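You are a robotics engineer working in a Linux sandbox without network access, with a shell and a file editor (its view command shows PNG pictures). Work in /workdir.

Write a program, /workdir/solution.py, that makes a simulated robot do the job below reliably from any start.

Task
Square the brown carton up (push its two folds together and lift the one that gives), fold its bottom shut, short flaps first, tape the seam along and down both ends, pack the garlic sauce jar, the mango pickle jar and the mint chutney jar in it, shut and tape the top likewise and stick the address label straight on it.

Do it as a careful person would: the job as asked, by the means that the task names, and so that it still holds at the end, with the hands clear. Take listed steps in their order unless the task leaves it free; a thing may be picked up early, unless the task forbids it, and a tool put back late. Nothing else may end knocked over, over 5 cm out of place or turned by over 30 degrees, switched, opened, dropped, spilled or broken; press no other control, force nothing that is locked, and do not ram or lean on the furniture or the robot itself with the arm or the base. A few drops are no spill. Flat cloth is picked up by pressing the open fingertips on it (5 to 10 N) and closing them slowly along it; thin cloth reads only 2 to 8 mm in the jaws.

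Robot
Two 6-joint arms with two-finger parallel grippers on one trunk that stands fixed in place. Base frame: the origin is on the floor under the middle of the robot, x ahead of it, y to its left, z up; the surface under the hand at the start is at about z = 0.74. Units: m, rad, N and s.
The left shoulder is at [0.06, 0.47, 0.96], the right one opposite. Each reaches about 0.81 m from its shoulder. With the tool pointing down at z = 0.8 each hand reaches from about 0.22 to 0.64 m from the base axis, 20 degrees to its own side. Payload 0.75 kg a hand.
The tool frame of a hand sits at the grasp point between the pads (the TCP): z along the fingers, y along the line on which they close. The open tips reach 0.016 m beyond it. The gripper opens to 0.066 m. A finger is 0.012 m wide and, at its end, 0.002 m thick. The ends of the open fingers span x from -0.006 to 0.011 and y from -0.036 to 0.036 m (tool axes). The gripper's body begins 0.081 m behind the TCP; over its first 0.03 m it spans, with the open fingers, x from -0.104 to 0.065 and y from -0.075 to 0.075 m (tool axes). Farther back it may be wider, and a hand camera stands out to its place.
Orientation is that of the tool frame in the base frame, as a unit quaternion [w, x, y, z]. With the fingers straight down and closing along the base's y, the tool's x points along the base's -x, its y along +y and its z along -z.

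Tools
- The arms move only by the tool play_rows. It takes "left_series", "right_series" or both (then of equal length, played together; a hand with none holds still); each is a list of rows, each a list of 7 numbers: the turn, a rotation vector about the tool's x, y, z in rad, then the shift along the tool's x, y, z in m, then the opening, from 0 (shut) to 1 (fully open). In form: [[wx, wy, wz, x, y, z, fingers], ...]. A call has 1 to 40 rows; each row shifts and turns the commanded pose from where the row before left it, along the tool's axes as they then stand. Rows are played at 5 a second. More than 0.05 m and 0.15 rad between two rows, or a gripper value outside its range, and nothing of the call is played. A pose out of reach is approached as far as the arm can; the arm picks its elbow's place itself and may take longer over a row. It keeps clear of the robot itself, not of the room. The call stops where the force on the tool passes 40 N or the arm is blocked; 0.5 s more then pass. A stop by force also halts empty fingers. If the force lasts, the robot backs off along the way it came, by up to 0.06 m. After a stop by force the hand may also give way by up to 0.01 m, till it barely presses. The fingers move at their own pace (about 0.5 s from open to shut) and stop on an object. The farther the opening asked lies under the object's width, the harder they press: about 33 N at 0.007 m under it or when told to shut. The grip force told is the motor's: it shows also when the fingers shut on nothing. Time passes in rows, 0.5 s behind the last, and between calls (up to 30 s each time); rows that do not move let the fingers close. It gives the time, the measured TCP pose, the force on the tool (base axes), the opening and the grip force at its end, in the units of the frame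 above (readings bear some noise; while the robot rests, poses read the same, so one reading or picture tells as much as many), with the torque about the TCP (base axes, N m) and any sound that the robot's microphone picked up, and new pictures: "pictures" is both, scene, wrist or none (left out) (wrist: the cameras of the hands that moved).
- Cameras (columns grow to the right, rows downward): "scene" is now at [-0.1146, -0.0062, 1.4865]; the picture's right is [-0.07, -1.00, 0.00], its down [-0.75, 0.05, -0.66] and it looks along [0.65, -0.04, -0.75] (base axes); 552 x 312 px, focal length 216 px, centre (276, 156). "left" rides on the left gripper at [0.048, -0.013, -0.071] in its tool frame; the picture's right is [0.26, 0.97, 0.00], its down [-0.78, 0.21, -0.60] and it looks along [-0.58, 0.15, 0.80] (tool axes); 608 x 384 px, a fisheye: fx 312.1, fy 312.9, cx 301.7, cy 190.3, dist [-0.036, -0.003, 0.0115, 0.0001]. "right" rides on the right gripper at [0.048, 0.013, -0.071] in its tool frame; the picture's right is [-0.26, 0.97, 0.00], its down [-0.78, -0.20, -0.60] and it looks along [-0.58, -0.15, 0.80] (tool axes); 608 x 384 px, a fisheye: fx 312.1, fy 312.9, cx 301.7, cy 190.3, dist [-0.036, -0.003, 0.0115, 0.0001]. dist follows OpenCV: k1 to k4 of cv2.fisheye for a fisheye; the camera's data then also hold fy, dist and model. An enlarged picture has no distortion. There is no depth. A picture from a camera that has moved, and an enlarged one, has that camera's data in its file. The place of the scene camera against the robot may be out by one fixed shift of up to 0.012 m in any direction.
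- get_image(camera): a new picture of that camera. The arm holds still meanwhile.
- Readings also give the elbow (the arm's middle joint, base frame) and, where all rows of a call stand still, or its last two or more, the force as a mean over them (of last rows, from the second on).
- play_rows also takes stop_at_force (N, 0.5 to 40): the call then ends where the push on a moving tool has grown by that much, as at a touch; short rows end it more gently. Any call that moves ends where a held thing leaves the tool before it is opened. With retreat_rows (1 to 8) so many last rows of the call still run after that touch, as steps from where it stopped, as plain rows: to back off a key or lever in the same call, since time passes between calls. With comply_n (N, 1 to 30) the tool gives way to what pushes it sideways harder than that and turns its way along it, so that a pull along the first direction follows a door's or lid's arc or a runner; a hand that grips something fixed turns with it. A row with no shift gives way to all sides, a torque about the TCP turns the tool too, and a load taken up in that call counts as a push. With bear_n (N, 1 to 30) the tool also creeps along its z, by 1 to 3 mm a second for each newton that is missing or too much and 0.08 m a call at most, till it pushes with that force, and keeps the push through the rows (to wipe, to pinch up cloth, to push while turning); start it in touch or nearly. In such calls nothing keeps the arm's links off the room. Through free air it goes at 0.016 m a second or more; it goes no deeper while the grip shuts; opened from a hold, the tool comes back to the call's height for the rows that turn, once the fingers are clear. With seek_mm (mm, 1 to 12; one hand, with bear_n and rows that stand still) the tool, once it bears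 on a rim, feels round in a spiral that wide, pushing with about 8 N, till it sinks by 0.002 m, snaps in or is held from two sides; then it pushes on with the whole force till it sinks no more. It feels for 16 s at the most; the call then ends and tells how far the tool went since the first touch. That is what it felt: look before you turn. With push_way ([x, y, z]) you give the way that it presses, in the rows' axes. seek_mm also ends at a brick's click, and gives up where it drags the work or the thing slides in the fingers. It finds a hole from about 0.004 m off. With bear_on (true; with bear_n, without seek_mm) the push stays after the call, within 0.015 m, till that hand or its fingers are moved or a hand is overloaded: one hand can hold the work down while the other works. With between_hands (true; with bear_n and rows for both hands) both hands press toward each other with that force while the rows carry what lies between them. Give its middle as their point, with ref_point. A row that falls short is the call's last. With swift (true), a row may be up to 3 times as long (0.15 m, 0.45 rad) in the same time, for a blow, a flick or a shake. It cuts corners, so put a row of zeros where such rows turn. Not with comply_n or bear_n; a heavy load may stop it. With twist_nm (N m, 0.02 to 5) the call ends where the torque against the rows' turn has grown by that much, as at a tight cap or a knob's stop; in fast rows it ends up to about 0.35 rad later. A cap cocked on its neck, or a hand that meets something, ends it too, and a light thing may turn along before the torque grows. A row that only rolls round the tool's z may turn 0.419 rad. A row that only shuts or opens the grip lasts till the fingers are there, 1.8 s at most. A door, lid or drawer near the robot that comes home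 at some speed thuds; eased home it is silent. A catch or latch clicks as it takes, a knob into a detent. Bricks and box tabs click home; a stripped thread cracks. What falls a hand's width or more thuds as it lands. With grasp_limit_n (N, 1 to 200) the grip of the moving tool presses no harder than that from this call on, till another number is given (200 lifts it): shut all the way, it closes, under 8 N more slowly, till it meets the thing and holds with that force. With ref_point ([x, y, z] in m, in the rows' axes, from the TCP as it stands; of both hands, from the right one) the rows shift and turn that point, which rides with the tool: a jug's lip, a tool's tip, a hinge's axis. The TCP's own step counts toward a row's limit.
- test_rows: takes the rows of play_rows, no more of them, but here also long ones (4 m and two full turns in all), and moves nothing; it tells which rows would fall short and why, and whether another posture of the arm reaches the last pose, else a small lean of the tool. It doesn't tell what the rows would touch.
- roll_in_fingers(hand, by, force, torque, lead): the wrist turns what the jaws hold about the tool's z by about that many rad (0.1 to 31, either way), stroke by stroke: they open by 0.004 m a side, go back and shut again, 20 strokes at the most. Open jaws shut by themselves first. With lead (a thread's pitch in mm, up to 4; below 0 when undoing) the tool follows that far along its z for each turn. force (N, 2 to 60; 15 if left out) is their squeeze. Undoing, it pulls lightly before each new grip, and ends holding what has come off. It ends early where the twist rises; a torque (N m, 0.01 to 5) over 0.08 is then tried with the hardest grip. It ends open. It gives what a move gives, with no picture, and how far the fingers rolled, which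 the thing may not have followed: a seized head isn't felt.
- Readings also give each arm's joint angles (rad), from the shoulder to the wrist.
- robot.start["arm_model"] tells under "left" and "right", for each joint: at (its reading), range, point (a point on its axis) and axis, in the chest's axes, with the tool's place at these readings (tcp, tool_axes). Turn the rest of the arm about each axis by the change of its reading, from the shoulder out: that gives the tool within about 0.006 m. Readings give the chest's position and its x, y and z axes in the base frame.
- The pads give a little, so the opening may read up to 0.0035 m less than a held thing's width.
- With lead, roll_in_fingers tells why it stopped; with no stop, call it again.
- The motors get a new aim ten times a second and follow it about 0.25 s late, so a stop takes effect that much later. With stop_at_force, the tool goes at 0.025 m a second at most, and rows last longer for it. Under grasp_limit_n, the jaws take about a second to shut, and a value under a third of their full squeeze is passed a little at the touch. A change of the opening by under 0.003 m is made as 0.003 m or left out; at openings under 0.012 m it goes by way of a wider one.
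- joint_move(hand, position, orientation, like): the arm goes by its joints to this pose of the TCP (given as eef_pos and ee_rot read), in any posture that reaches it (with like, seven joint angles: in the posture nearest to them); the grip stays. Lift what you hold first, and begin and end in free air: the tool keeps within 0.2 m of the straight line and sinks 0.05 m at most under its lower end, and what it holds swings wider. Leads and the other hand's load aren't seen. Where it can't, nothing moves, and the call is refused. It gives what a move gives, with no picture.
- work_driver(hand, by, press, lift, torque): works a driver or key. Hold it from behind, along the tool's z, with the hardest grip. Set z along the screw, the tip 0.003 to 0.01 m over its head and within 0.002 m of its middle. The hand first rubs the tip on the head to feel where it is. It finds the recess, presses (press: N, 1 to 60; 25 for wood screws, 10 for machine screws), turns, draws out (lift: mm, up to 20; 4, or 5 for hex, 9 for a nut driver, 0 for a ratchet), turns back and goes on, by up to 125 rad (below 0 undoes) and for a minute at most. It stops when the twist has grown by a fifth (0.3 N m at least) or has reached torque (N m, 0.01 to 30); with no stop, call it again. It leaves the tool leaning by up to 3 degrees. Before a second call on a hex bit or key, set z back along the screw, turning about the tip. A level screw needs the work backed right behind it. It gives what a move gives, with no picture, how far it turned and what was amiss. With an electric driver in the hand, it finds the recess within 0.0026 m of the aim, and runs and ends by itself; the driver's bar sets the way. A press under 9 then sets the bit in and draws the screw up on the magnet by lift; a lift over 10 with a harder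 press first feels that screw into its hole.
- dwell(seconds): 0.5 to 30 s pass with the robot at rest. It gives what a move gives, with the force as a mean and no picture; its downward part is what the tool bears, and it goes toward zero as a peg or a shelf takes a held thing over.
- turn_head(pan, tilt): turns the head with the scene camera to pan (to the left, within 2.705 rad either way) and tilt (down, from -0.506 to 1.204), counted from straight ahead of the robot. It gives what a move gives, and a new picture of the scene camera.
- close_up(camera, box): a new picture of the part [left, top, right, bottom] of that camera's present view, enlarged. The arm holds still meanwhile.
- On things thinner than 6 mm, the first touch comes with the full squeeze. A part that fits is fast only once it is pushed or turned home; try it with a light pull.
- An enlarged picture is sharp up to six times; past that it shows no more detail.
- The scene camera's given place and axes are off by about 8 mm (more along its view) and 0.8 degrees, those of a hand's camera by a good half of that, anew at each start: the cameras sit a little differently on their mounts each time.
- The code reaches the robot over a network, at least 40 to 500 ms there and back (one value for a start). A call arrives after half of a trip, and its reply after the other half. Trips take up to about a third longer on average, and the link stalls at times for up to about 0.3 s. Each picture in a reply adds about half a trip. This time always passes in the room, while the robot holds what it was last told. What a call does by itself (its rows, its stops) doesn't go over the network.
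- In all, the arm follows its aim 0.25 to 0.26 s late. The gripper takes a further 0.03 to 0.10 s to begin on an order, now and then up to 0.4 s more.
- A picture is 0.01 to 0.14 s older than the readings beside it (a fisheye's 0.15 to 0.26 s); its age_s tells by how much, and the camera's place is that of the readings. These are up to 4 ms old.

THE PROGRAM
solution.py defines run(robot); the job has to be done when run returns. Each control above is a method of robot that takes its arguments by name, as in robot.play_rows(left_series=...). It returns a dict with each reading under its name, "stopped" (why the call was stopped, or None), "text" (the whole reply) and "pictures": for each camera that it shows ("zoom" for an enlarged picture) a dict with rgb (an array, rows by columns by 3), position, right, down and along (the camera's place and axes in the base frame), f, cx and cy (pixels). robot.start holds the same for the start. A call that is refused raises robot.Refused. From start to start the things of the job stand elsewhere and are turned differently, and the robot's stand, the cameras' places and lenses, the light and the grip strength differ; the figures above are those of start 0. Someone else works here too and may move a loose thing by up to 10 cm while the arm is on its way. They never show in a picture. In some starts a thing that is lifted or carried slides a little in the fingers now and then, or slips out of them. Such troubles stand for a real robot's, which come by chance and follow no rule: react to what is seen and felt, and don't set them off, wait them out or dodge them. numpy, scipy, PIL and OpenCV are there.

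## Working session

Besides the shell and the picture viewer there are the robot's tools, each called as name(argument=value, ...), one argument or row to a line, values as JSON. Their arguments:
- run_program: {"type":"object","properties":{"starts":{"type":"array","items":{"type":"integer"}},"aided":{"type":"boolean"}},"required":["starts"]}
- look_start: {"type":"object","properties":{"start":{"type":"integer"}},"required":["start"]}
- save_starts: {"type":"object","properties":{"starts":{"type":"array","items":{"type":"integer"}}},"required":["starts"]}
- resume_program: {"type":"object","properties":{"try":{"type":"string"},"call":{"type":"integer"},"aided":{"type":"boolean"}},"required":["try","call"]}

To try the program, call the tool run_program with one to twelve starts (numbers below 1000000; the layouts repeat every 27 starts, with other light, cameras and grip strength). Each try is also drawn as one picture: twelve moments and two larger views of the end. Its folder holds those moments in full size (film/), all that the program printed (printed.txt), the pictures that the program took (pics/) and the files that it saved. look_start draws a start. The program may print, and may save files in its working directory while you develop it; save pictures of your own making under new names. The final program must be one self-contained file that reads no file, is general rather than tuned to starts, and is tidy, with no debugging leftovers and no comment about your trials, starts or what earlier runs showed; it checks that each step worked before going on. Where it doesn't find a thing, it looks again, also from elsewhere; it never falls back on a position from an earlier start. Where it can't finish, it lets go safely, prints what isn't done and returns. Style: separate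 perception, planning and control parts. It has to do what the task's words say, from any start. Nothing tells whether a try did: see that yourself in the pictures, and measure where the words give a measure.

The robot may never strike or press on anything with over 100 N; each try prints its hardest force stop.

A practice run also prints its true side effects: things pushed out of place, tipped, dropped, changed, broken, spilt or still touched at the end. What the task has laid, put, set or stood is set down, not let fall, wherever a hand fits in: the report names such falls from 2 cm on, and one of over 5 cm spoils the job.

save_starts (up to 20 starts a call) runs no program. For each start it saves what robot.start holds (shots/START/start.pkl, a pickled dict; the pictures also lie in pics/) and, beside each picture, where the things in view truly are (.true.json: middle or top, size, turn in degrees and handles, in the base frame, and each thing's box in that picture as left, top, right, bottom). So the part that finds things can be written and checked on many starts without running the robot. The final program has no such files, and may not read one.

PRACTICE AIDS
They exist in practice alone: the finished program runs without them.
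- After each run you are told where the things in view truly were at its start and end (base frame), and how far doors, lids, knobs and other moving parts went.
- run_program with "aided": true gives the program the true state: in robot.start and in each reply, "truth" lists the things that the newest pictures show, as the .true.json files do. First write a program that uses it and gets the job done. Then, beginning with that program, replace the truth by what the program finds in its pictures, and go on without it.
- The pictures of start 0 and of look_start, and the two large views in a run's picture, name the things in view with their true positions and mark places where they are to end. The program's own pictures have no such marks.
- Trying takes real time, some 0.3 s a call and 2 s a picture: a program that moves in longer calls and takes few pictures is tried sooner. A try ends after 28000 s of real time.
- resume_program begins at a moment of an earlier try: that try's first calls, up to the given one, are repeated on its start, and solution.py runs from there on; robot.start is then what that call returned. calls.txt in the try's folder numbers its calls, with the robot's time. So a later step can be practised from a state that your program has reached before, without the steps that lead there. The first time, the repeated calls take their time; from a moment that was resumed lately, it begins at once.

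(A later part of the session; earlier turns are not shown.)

View /workdir/tmp/m1.png

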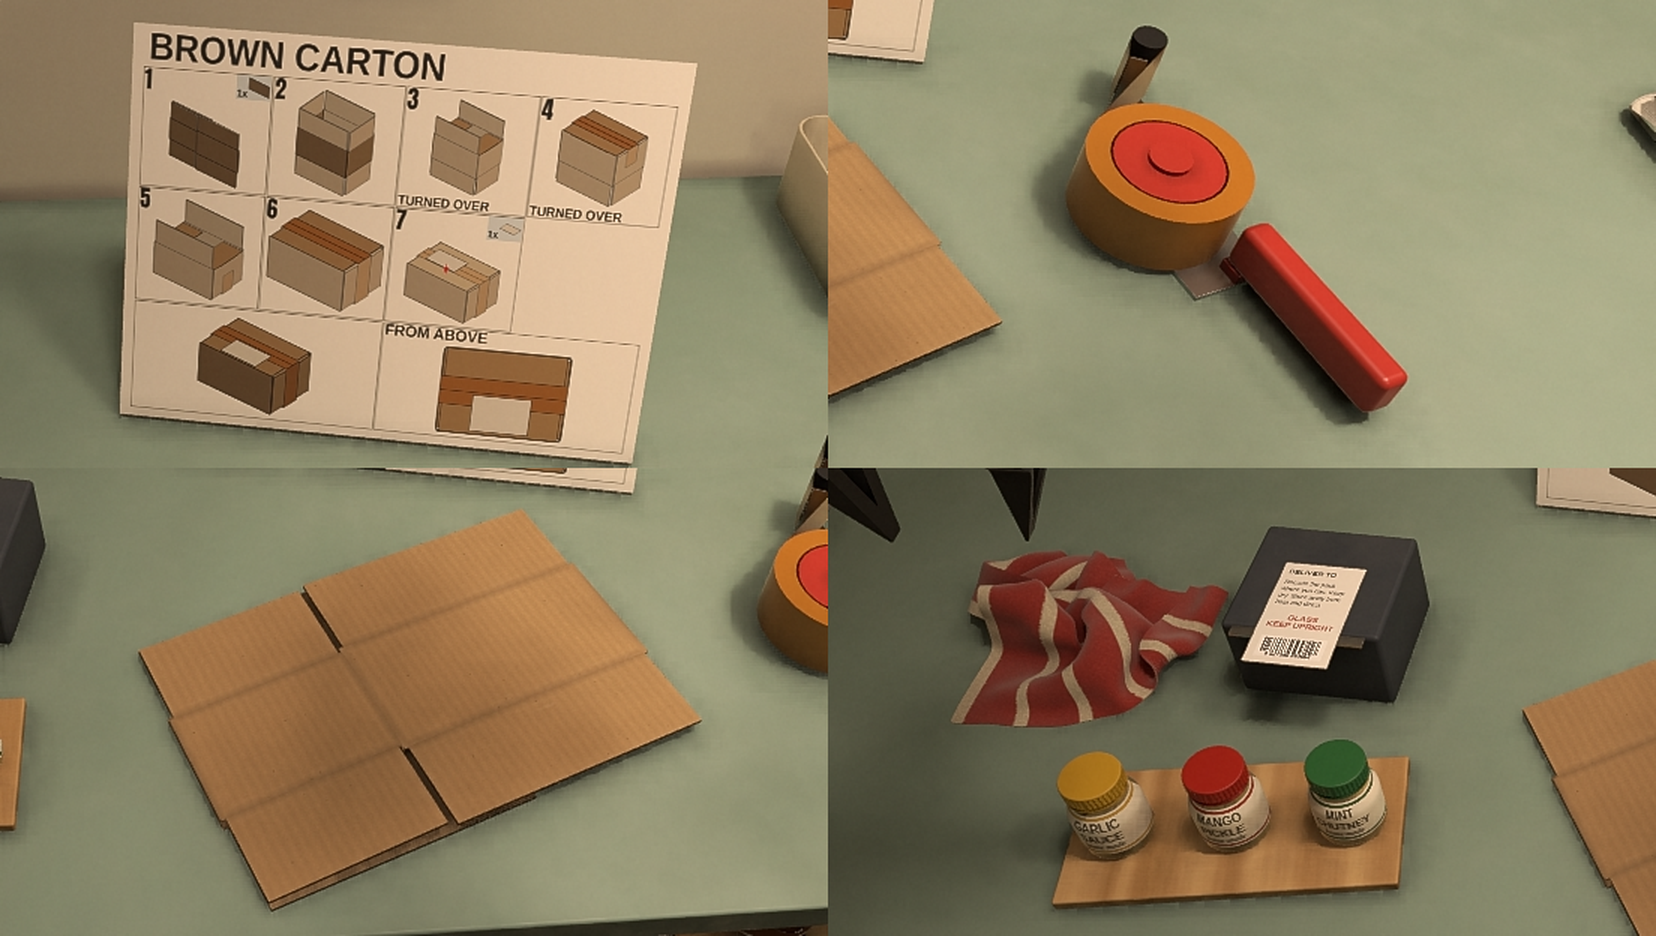

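View /workdir/runs/004_start0/film.png

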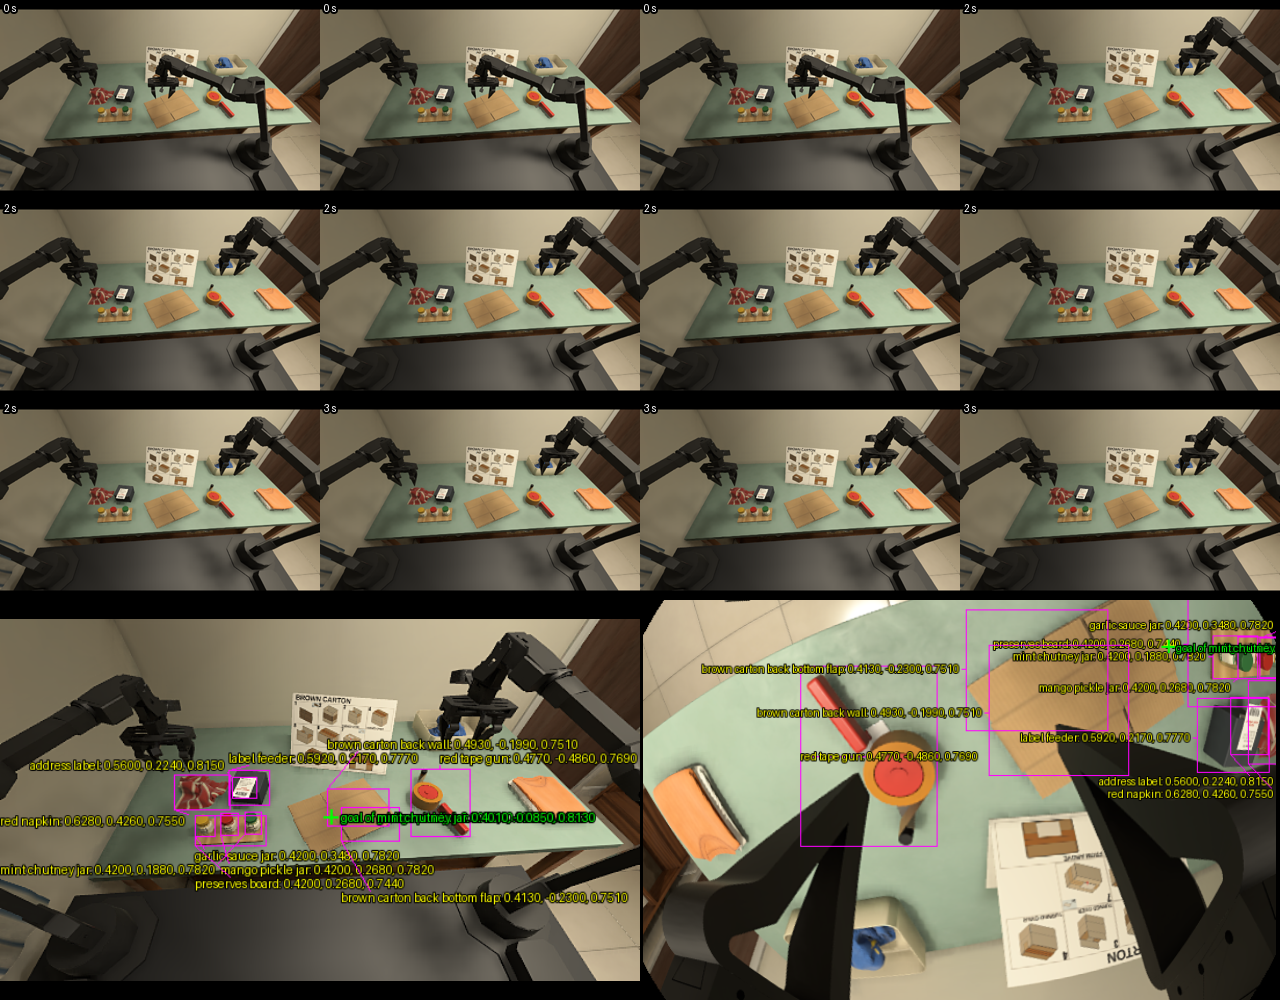

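```bash
cd /workdir
cat > lib.py <<'EOF'
import numpy as np
from scipy.spatial.transform import Rotation as Rot
np.set_printoptions(precision=4,suppress=True,linewidth=160)
def unit(v):
    v=np.asarray(v,float); return v/np.linalg.norm(v)
def qmat(q): return Rot.from_quat([q[1],q[2],q[3],q[0]]).as_matrix()
def matq(R):
    x,y,z,w=Rot.from_matrix(R).as_quat(); return [w,x,y,z]
def rv(v): return Rot.from_rotvec(np.asarray(v,float)).as_matrix()
def logr(R): return Rot.from_matrix(R).as_rotvec()
def pose(p,R):
    T=np.eye(4);T[:3,:3]=R;T[:3,3]=p;return T
def frame(z,y=None,x=None):
    z=unit(z)
    if y is not None:
        y=np.asarray(y,float);y=unit(y-z*(y@z));x=np.cross(y,z)
    else:
        x=np.asarray(x,float);x=unit(x-z*(x@z));y=np.cross(z,x)
    return np.column_stack([x,y,z])
def interp(A,B,t):
    return pose(A[:3,3]+(B[:3,3]-A[:3,3])*t,A[:3,:3]@rv(logr(A[:3,:3].T@B[:3,:3])*t))
class Bot:
    def __init__(s,robot):
        s.r=robot;s.last=robot.start
        s.cmd={h:s.meas(h) for h in('left','right')}
        s.grip={h:min(1,s.last[h+'_finger_gap']/0.066) for h in('left','right')}
        s.truth={}
        s.note(s.last)
    def note(s,r):
        if 'left_eef_pos' in r: s.last=r
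        for t in r.get('truth') or []: s.truth[t['name']]=t
        return r
    def meas(s,h): return pose(s.last[h+'_eef_pos'],qmat(s.last[h+'_ee_rot']))
    def rows(s,h,path):
        out=[];C=s.cmd[h]
        for T,g in path:
            D=np.linalg.inv(C)@T
            out.append([*map(float,logr(D[:3,:3])),*map(float,D[:3,3]),float(g)]);C=T
        return out
    def play(s,paths,**kw):
        n=max(len(p) for p in paths.values())
        paths={h:list(p)+[p[-1]]*(n-len(p)) for h,p in paths.items()}
        pics=kw.pop('pictures',None)
        for i in range(0,n,40):
            a={h+'_series':s.rows(h,p[i:i+40]) for h,p in paths.items()}
            if pics and i+40>=n:a['pictures']=pics
            r=s.note(s.r.play_rows(**a,**kw))
            for h,p in paths.items():
                s.cmd[h],s.grip[h]=p[i:i+40][-1]
            if r['stopped']:
                print('STOPPED',r['stopped'])
                for h in paths:s.cmd[h]=s.meas(h)
                break
        return r
    def go(s,left=None,right=None,gl=None,gr=None,step=0.045,turn=0.14,hold=0,**kw):
        tg={h:(T,g) for h,T,g in(('left',left,gl),('right',right,gr)) if T is not None or g is not None}
        n=1
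        for h,(T,g) in tg.items():
            if T is None:continue
            C=s.cmd[h]
            n=max(n,int(np.ceil(np.linalg.norm(T[:3,3]-C[:3,3])/step)),int(np.ceil(np.linalg.norm(logr(C[:3,:3].T@T[:3,:3]))/turn)))
        paths={}
        for h,(T,g) in tg.items():
            T=s.cmd[h] if T is None else T;g=s.grip[h] if g is None else g
            paths[h]=[(interp(s.cmd[h],T,(i+1)/n),g) for i in range(n)]+[(T,g)]*hold
        return s.play(paths,**kw)
    def show(s,tag='',hands=('left','right')):
        for h in hands:
            M=s.meas(h);C=s.cmd[h]
            print(tag,h[0],'p',M[:3,3],'e',np.round((M[:3,3]-C[:3,3])*1e3,1),'a',np.round(np.degrees(logr(M[:3,:3]@C[:3,:3].T)),1),'F',s.last[h+'_wrist_force'],'gap',s.last[h+'_finger_gap'],s.last[h+'_grasp_force'])
EOF
cat > solution.py <<'EOF'
import sys,os
print(os.getcwd(),os.listdir('.'))
sys.path.insert(0,'/workdir')
from lib import *
def run(robot):
    b=Bot(robot)
    g=np.array([0.477,-0.486,0.769])
    def lookat(tgt,d,dist,xh):
        # camera axis along d
        cam=frame(d,y=xh)
        ct=np.column_stack([[-0.26,0.97,0],[-0.78,-0.2,-0.6],[-0.58,-0.15,0.8]])
        R=cam@ct.T;R=Rot.from_matrix(R).as_matrix()
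        p=tgt-unit(d)*dist-R@np.array([0.048,0.013,-0.071])
        return pose(p,R)
    b.go(right=pose([0.40,-0.45,1.0],frame([0,0,-1],y=[0,1,0])));b.show('a',['right'])
    for i in range(3):
        b.go(gr=1,hold=1);b.show('still',['right'])
    b.go(right=pose([0.50,-0.47,0.90],frame([0,0,-1],y=[0,1,0])),pictures='wrist');b.show('a',['right'])
    print(b.truth['red tape gun'])
    b.go(right=pose([0.56,-0.47,0.87],frame([-0.5,0,-1],y=[0,1,0])),pictures='wrist');b.show('a',['right'])
    b.go(right=pose([0.56,-0.52,0.87],frame([0,0,-1],y=[-1,0,0])),pictures='wrist');b.show('a',['right'])
    b.go(right=pose([0.56,-0.42,0.87],frame([0,0,-1],y=[0,1,0])));
    b.go(right=pose([0.56,-0.42,0.87],frame([0,0,-1],y=[1,0,0])),pictures='wrist');b.show('a',['right'])
    b.go(right=pose([0.40,-0.48,0.87],frame([0,0,-1],y=[0,1,0])),pictures='wrist');b.show('a',['right'])
    b.go(right=pose([0.35,-0.62,1.0],frame([0,0,-1],y=[0,1,0])));
    robot.close_up(camera='scene',box=[345,130,395,170])
EOF
cat > mont.py <<'EOF'
import sys,glob
from PIL import Image,ImageDraw
# usage: mont.py cols scale files...
cols=int(sys.argv[1]);sc=float(sys.argv[2]);fs=sys.argv[3:]
ims=[Image.open(f).convert('RGB') for f in fs]
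w=int(max(i.width for i in ims)*sc);h=int(max(i.height for i in ims)*sc)
W=Image.new('RGB',(w*cols,h*((len(ims)+cols-1)//cols)))
for k,(f,i) in enumerate(zip(fs,ims)):
    i=i.resize((int(i.width*sc),int(i.height*sc)),Image.LANCZOS)
    ImageDraw.Draw(i).text((3,3),f.split('/')[-1][:-4],fill=(255,255,0))
    W.paste(i,((k%cols)*w,(k//cols)*h))
W.save('/workdir/tmp/m.png')
EOF
```

```text
(no output)
```

run_program(
  starts=[0],
  aided=true,
)

```text
start 0: the program ran to its end; ended at 23 s after 12 calls; force stops 0; side effects: none; picture: runs/005_start0/film.png
truly, at the start (base frame, m): brown carton middle [0.442, -0.068, 0.742], turned -69.0 degrees; garlic sauce jar middle [0.42, 0.348, 0.782], turned -90.0 degrees; brown carton inside top [0.401, -0.085, 0.813], turned -69.0 degrees; mango pickle jar middle [0.42, 0.268, 0.782], turned -90.0 degrees; mint chutney jar middle [0.42, 0.188, 0.782], turned -90.0 degrees; address label middle [0.56, 0.224, 0.815], turned -101.0 degrees; brown carton left bottom flap middle [0.353, -0.066, 0.748], turned to 0.0 degrees (shut 90.0, open 0.0); brown carton front bottom flap middle [0.362, -0.1, 0.742], turned to 0.0 degrees (shut 90.0, open 0.0); brown carton left wall middle [0.429, -0.036, 0.748], turned to 2.0 degrees (shut 90.0, open 0.0); brown carton left top flap middle [0.506, -0.006, 0.748], turned to 0.0 degrees (shut 90.0, open 0.0); brown carton front top flap middle [0.523, -0.037, 0.742], turned to 0.0 degrees (shut 90.0, open 0.0); brown carton back bottom flap middle [0.413, -0.23, 0.751], turned to 0.0 degrees (shut 90.0, open 0.0); brown carton back wall middle [0.493, -0.199, 0.751], turned to 178.0 degrees (shut 90.0, open 0.0); preserves board middle [0.42, 0.268, 0.744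], turned -90.0 degrees; brown carton back top flap middle [0.574, -0.167, 0.751], turned to 0.0 degrees (shut 90.0, open 0.0); label feeder middle [0.592, 0.217, 0.777], turned -101.0 degrees
truly, at the end (base frame, m): brown carton middle [0.442, -0.068, 0.742], turned -69.0 degrees; garlic sauce jar middle [0.42, 0.348, 0.782], turned -90.0 degrees; brown carton inside top [0.401, -0.085, 0.813], turned -69.0 degrees; mango pickle jar middle [0.42, 0.268, 0.782], turned -90.0 degrees; mint chutney jar middle [0.42, 0.188, 0.782], turned -90.0 degrees; address label middle [0.56, 0.224, 0.815], turned -101.0 degrees; red tape gun middle [0.477, -0.486, 0.769], turned 16.0 degrees; preserves board middle [0.42, 0.268, 0.744], turned -90.0 degrees; label feeder middle [0.592, 0.217, 0.777], turned -101.0 degrees; red napkin middle [0.628, 0.426, 0.755], its own corners [[0.659, 0.46, 0.741], [0.709, 0.41, 0.741], [0.672, 0.348, 0.741], [0.536, 0.502, 0.741]], 32% lying open; folded orange t-shirt middle [0.485, -0.945, 0.771], turned -89.0 degrees; folded white t-shirt middle [0.495, -0.941, 0.75], turned -91.0 degrees; brown carton right bottom flap middle [0.43, -0.262, 0.744], turned to -0.0 degrees (shut 90.0, open 0.0)
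truly, parts that move: brown carton left bottom flap turns from 90 (shut) to 0 (open) degrees: 0 at the start, 0 to 0 on the way, 0 at the end; brown carton front bottom flap turns from 90 (shut) to 0 (open) degrees: 0 at the start, 0 to 0 on the way, 0 at the end; brown carton left wall turns from 90 (shut) to 0 (open) degrees: 2 at the start, 2 to 2 on the way, 2 at the end; brown carton left top flap turns from 90 (shut) to 0 (open) degrees: 0 at the start, 0 to 0 on the way, 0 at the end; brown carton front top flap turns from 90 (shut) to 0 (open) degrees: 0 at the start, 0 to 0 on the way, 0 at the end; brown carton back bottom flap turns from 90 (shut) to 0 (open) degrees: 0 at the start, 0 to 0 on the way, 0 at the end; brown carton back wall turns from 90 (shut) to 0 (open) degrees: 178 at the start, 178 to 178 on the way, 178 at the end; brown carton back top flap turns from 90 (shut) to 0 (open) degrees: 0 at the start, 0 to 0 on the way, 0 at the end
/workdir/runs/005_start0 ['.link', 'solution.py', 'printed.txt', 'pics']
a r p [ 0.4005 -0.4481  0.9981] e [ 0.5  1.9 -1.9] a [ 0.7  0.9 -0.1] F [6.8, 0.2, 0.4] gap 0.0659 0.0
still r p [ 0.4003 -0.4494  0.9983] e [ 0.3  0.6 -1.7] a [ 0.8  0.9 -0.2] F [4.6, 0.4, -0.2] gap 0.0659 0.1
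still r p [ 0.4003 -0.4494  0.9983] e [ 0.3  0.6 -1.7] a [ 0.8  0.9 -0.2] F [5.0, 0.6, 0.6] gap 0.0659 0.0
still r p [ 0.4003 -0.4495  0.9984] e [ 0.3  0.5 -1.6] a [ 0.8  0.9 -0.2] F [5.0, 1.1, -0.4] gap 0.0659 0.0
a r p [ 0.4918 -0.4646  0.8992] e [-8.2  5.4 -0.8] a [ 0.9  0.5 -0.1] F [-14.7, 0.3, -0.4] gap 0.0659 0.1
{'name': 'red tape gun', 'centre': [0.477, -0.486, 0.769], 'size': [0.307, 0.125, 0.058], 'yaw': 16.0, 'tilt': 0, 'foot_top_z': [0.74, 0.798], 'handles': [[0.392, -0.528, 0.769]]}
a r p [ 0.5569 -0.4663  0.8691] e [-3.1  3.7 -0.9] a [ 1.2 -0.1  0.1] F [-28.4, -0.1, -1.1] gap 0.0659 0.0
a r p [ 0.5569 -0.5165  0.8528] e [ -3.1   3.5 -17.2] a [ 1.   2.1 -0.3] F [21.2, -1.3, -2.9] gap 0.0659 0.1
a r p [ 0.5566 -0.4178  0.8577] e [ -3.4   2.2 -12.3] a [0.8 1.5 0.3] F [9.6, 0.1, -2.0] gap 0.0659 0.1
a r p [ 0.4009 -0.4768  0.8644] e [ 0.9  3.2 -5.6] a [ 1.1  1.1 -0.5] F [14.1, -0.2, -3.1] gap 0.0659 0.0
```

```bash
cd /workdir; ls runs/005_start0/pics/*.png; python3 mont.py 2 1.4 runs/005_start0/pics/0{0[1-9],1?}*.png 2>/dev/null || python3 mont.py 2 1.4 $(ls runs/005_start0/pics/*.png | grep -v 000_)
```

```text
runs/005_start0/pics/000_left.png
runs/005_start0/pics/000_right.png
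runs/005_start0/pics/000_scene.png
runs/005_start0/pics/006_right.png
runs/005_start0/pics/007_right.png
runs/005_start0/pics/008_right.png
runs/005_start0/pics/011_right.png
runs/005_start0/pics/013_right.png
runs/005_start0/pics/015_zoom.png
```

View /workdir/tmp/m.png

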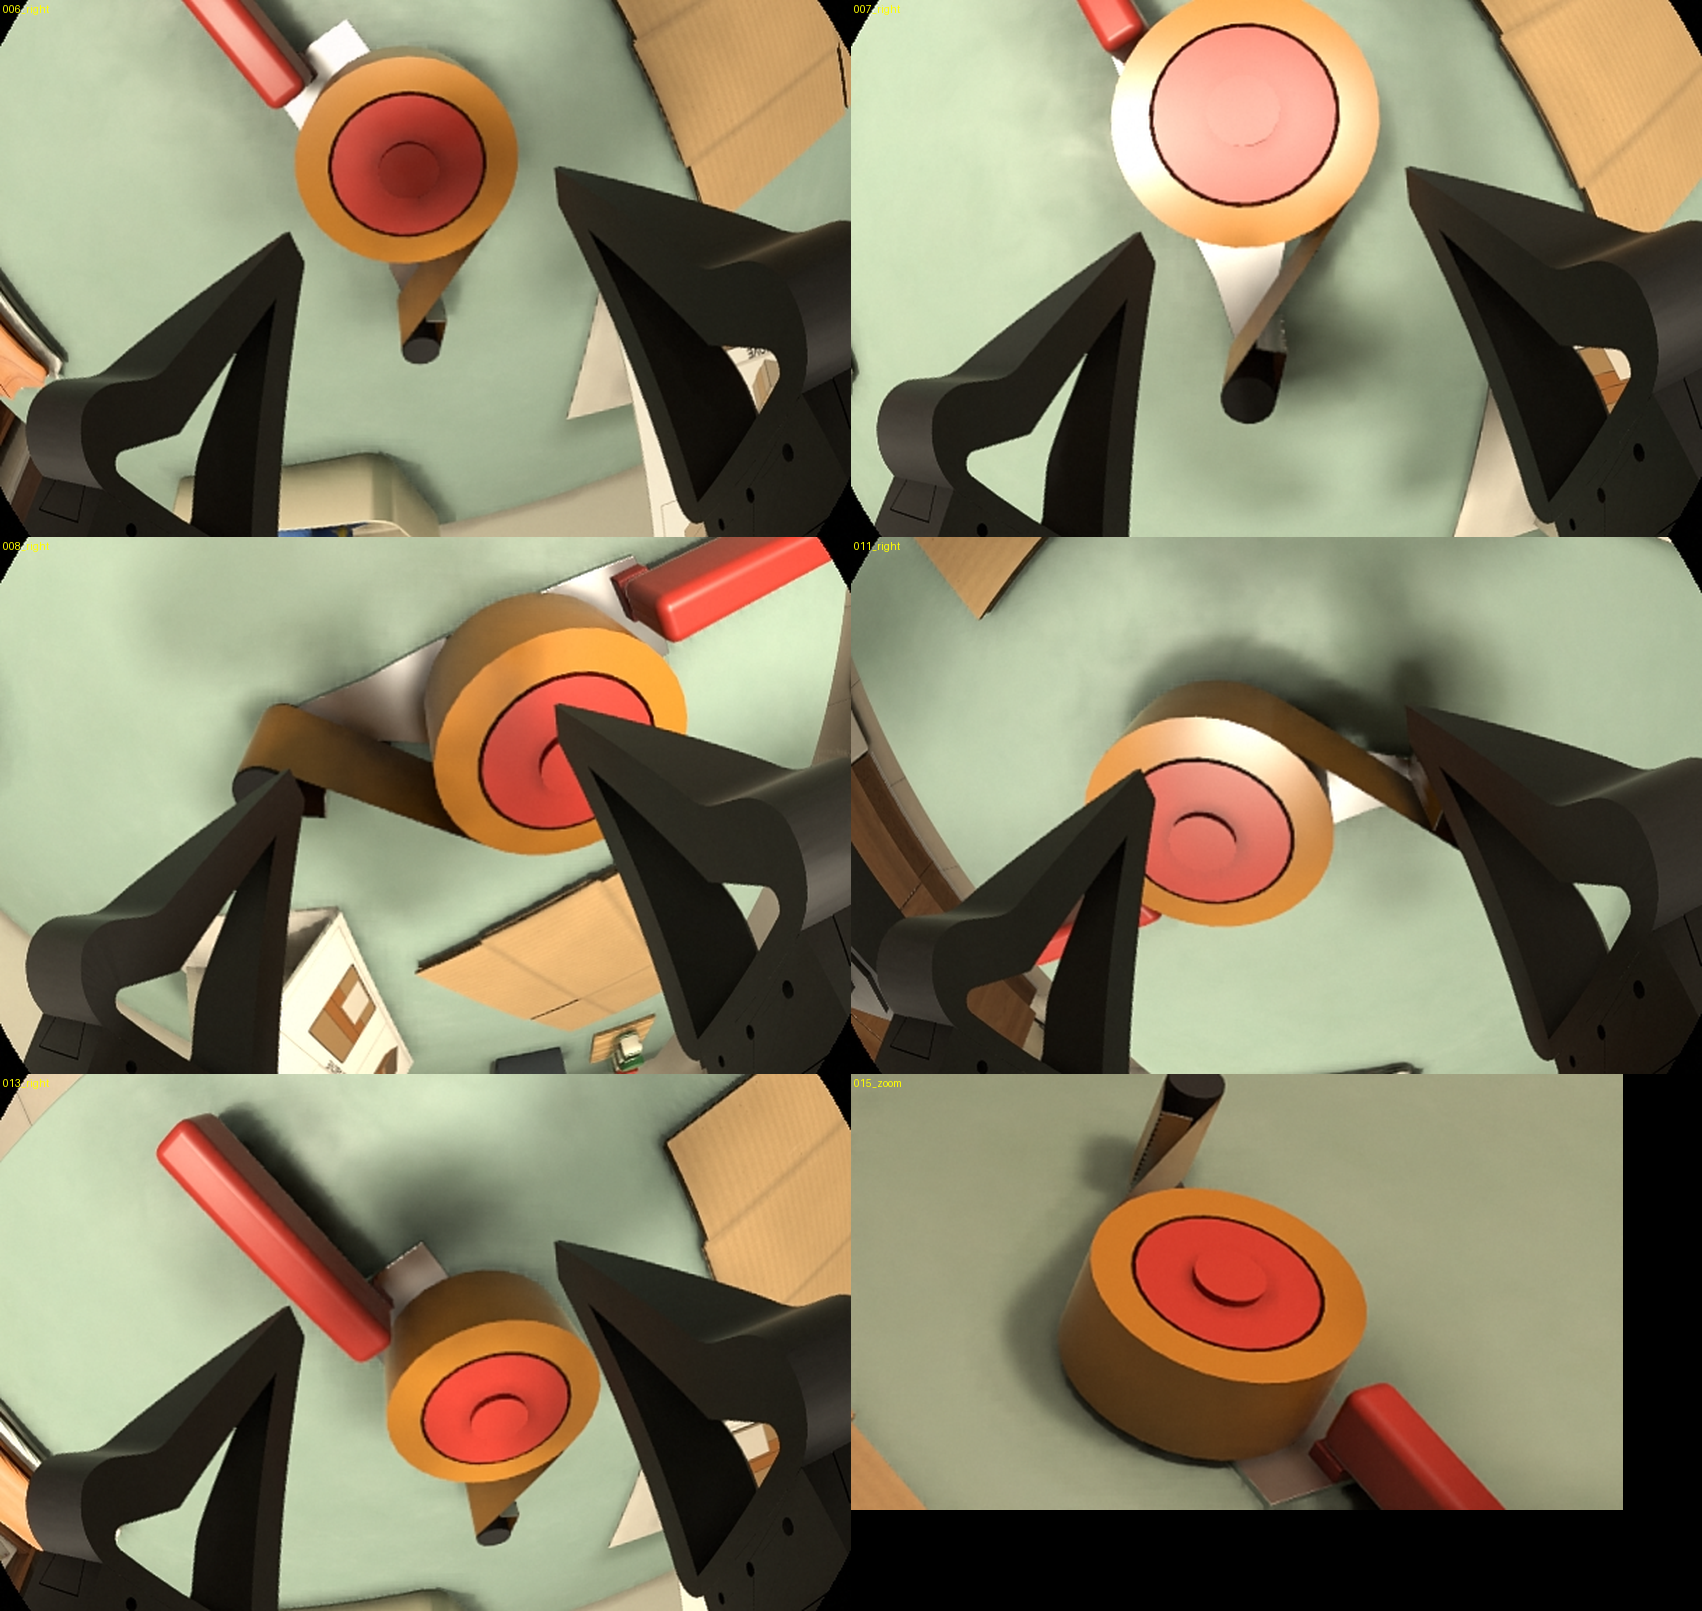

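```bash
cd /workdir; cat >> lib.py <<'EOF'

def project(cam,P):
    P=np.asarray(P,float)-np.asarray(cam['position'])
    x,y,z=P@np.asarray(cam['right']),P@np.asarray(cam['down']),P@np.asarray(cam['along'])
    if cam.get('model')=='fisheye':
        r=np.hypot(x,y)+1e-12;t=np.arctan2(r,z);k=cam['dist']
        s=t*(1+k[0]*t**2+k[1]*t**4+k[2]*t**6+k[3]*t**8)/r
        return np.stack([cam['cx']+cam['f']*x*s,cam['cy']+cam['fy']*y*s],-1)
    return np.stack([cam['cx']+cam['f']*x/z,cam['cy']+cam['f']*y/z],-1)
def ray(cam,uv):
    uv=np.asarray(uv,float)
    x=(uv[...,0]-cam['cx'])/cam['f'];y=(uv[...,1]-cam['cy'])/cam.get('fy',cam['f']);z=np.ones_like(x)
    if cam.get('model')=='fisheye':
        d=np.hypot(x,y)+1e-12;t=d.copy();k=cam['dist']
        for _ in range(8):t=d/(1+k[0]*t**2+k[1]*t**4+k[2]*t**6+k[3]*t**8)
        x,y,z=x/d*np.sin(t),y/d*np.sin(t),np.cos(t)
    v=x[...,None]*np.asarray(cam['right'])+y[...,None]*np.asarray(cam['down'])+z[...,None]*np.asarray(cam['along'])
    return v/np.linalg.norm(v,axis=-1,keepdims=True)
def hit(cam,uv,z):
    v=ray(cam,uv);p=np.asarray(cam['position'])
    return p+v*((z-p[2])/v[...,2])[...,None]
def loadpic(f):
    import json,cv2
    c=json.load(open(f[:-4]+'.json'));c['rgb']=cv2.imread(f)[...,::-1].copy();return c
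def topview(cam,z,x0,x1,y0,y1,res,grid=None):
    import cv2
    X,Y=np.meshgrid(np.arange(x1,x0,-res),np.arange(y1,y0,-res),indexing='ij')
    uv=project(cam,np.stack([X,Y,X*0+z],-1)).astype(np.float32)-0.5
    im=cv2.remap(np.ascontiguousarray(cam['rgb']),uv[...,0],uv[...,1],cv2.INTER_CUBIC)
    if grid:
        for x in np.arange(np.ceil(x0/grid)*grid,x1,grid):
            r=int(round((x1-x)/res));im[r:r+1,::3]=(255,255,255);cv2.putText(im,'%.2f'%x,(2,r-2),0,0.35,(255,255,0))
        for y in np.arange(np.ceil(y0/grid)*grid,y1,grid):
            c=int(round((y1-y)/res));im[::3,c:c+1]=(255,255,255);cv2.putText(im,'%.2f'%y,(c+2,10),0,0.35,(255,255,0))
    return im
# kinematics
SH={'left':np.array([0.06,0.47,0.96]),'right':np.array([0.06,-0.47,0.96])}
LU,LF,LT,OFF=0.3059,0.300,0.1997,np.arctan2(0.06,0.3)
LO=np.array([-3.054,-1.815,0.035,-3.054,-1.8326,-3.054]);HI=np.array([3.054,1.2217,3.106,3.054,2.199,3.054])
def Rz(a):c,s=np.cos(a),np.sin(a);return np.array([[c,-s,0],[s,c,0],[0,0,1]])
def Ry(a):c,s=np.cos(a),np.sin(a);return np.array([[c,0,s],[0,1,0],[-s,0,c]])
def Rx(a):c,s=np.cos(a),np.sin(a);return np.array([[1,0,0],[0,c,-s],[0,s,c]])
def fk(h,q):
    m=1 if h=='right' else -1
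    A=Rz(m*q[0]);e=SH[h]+A@Ry(q[1]+OFF)@[0,0,LU];B=A@Ry(q[1]+q[2]);w=e+B@[0,0,LF]
    R=B@Rz(m*q[3])@Ry(q[4])@Rz(m*q[5])
    return pose(w+R[:,2]*LT,R),e,w
def ik(h,T,near=None):
    m=1 if h=='right' else -1
    d=T[:3,3]-T[:3,2]*LT-SH[h];r=np.hypot(d[0],d[1]);D=np.linalg.norm(d)
    if D>LU+LF-1e-4:return None
    q0=np.arctan2(d[1],d[0]);a=np.arctan2(r,d[2])
    u=a-np.arccos((LU**2+D*D-LF**2)/(2*LU*D));f=a+np.arccos((LF**2+D*D-LU**2)/(2*LF*D))
    M=(Rz(q0)@Ry(f)).T@T[:3,:3]
    out=[]
    for s in(1,-1):
        b=s*np.arccos(np.clip(M[2,2],-1,1));a4=np.arctan2(s*M[1,2],s*M[0,2]);a6=np.arctan2(s*M[2,1],-s*M[2,0])
        q=np.array([m*q0,u-OFF,f-u+OFF,m*a4,b,m*a6])
        if near is not None:
            q[[3,5]]+=2*np.pi*np.round((near[[3,5]]-q[[3,5]])/(2*np.pi))
        out.append(q)
    if near is None:return out[0]
    return min(out,key=lambda q:np.abs(q-near).sum())
def q6(a):return np.array(a)[[0,1,3,4,5,6]]
EOF
python3 -c "
from lib import *
import pickle,cv2
for i in (0,5):
  s=pickle.load(open(f'shots/{i}/start.pkl','rb'))
  for h in ('left','right'):
    q=q6(s['arm_model'][h]['at']);T,e,w=fk(h,q);print(T[:3,3],s[h+'_eef_pos'],logr(T[:3,:3].T@qmat(s[h+'_ee_rot'])),ik(h,T)-q)
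ims=[]
for f in ['runs/004_start0/pics/001_scene.png','shots/4/pics/000_scene.png','shots/18/pics/000_scene.png']:
    ims.append(topview(loadpic(f),0.74,0.05,1.0,-1.0,0.8,0.002,0.1))
cv2.imwrite('tmp/m.png',np.vstack(ims)[...,::-1])
"
```

```text
[0.4019 0.3262 1.0625] [0.4017, 0.3264, 1.0627] [-0.0012 -0.001  -0.001 ] [ 0. -0.  0. -0. -0.  0.]
[ 0.3501 -0.0508  0.9969] [0.3501, -0.0511, 0.997] [-0.0012 -0.0021  0.0005] [ 0.  0. -0. -0. -0. -0.]
[0.3388 0.2455 1.0868] [0.3385, 0.2456, 1.0868] [ 0.0001 -0.001  -0.0003] [-0.  0.  0. -0. -0.  0.]
[ 0.3492 -0.0552  0.9588] [0.3489, -0.0555, 0.959] [ 0.0001 -0.0018 -0.0002] [ 0.  0. -0.  0.  0.  0.]
```

View /workdir/tmp/m.png

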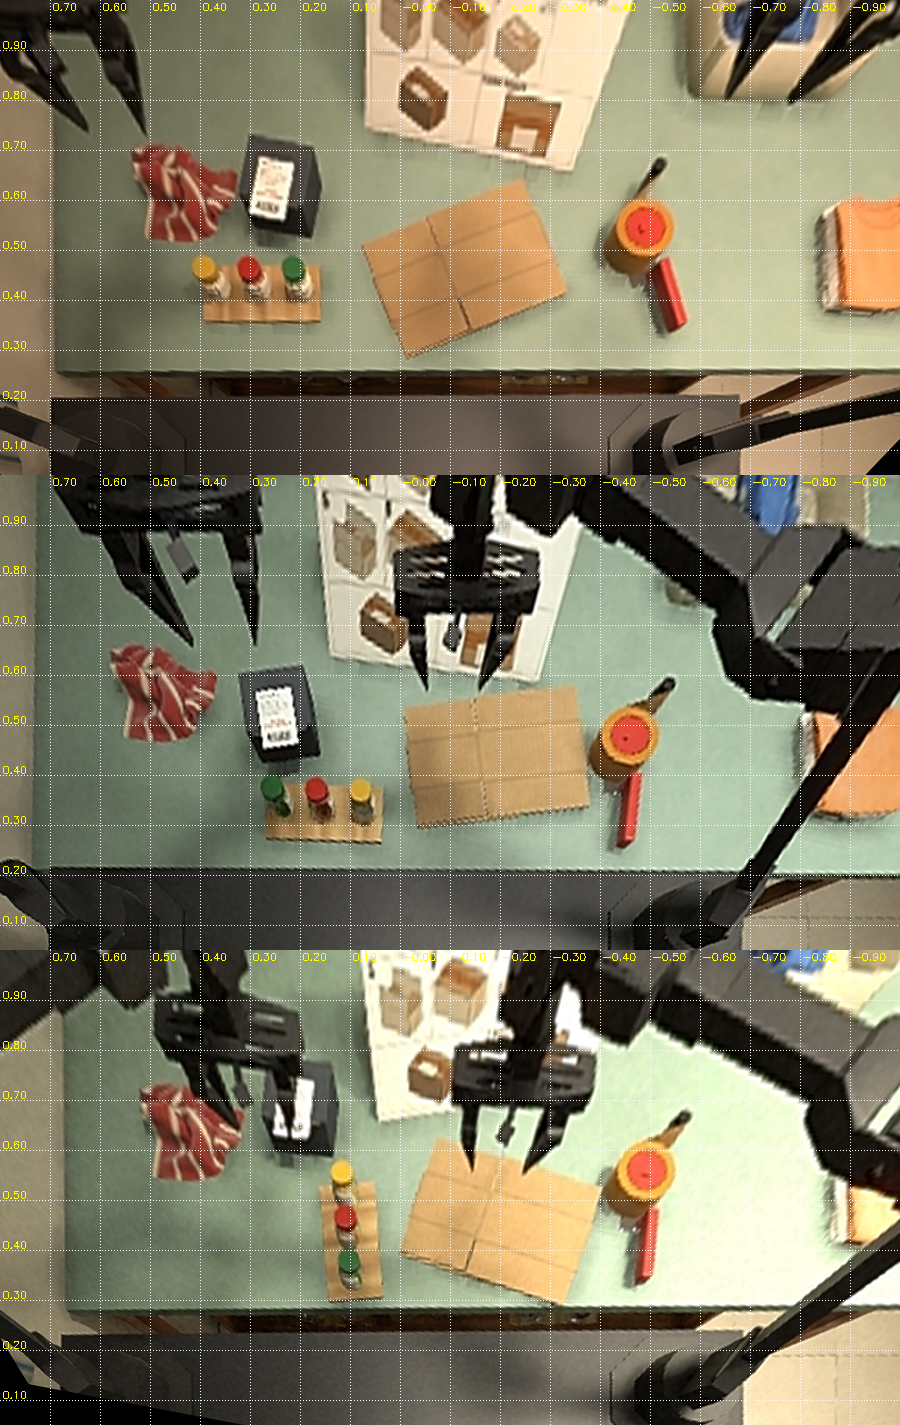

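```bash
cd /workdir; python3 -c "
from lib import *
import pickle,cv2,json
ims=[]
for i in range(27):
    im=topview(loadpic(f'shots/{i}/pics/000_scene.png'),0.74,0.15,0.85,-0.65,0.55,0.003,0.1)
    cv2.putText(im,str(i),(30,225),0,0.7,(0,255,255),2)
    ims.append(im)
ims.append(ims[0]*0)
cv2.imwrite('tmp/m.png',np.vstack([np.hstack(ims[k:k+4]) for k in range(0,28,4)])[...,::-1])
for i in range(20,27):
    T={}
    for c in ['scene','left','right']:
        for t in json.load(open(f'shots/{i}/pics/000_{c}.true.json'))['things']:
            T.setdefault(t['name'],t)
    print(i,[(T[n]['centre'],T[n]['yaw']) if n in T else None for n in ['brown carton','preserves board','label feeder']])
"
```

```text
20 [None, ([0.44, 0.223, 0.744], 77.0), ([0.631, 0.244, 0.777], -62.0)]
21 [([0.412, -0.125, 0.742], -65.0), ([0.381, 0.25, 0.744], -88.0), ([0.561, 0.174, 0.777], -104.0)]
22 [([0.449, -0.103, 0.742], -82.0), ([0.375, 0.157, 0.744], 76.0), ([0.563, 0.263, 0.777], -114.0)]
23 [([0.402, -0.087, 0.742], -63.0), ([0.367, 0.212, 0.744], 107.0), ([0.551, 0.265, 0.777], -103.0)]
24 [([0.434, -0.082, 0.742], -69.0), ([0.317, 0.236, 0.744], -98.0), ([0.565, 0.232, 0.777], -108.0)]
25 [([0.438, -0.071, 0.742], -93.0), ([0.394, 0.235, 0.744], -52.0), None]
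26 [([0.416, -0.14, 0.742], -125.0), ([0.357, 0.141, 0.744], -64.0), ([0.566, 0.196, 0.777], -124.0)]
```

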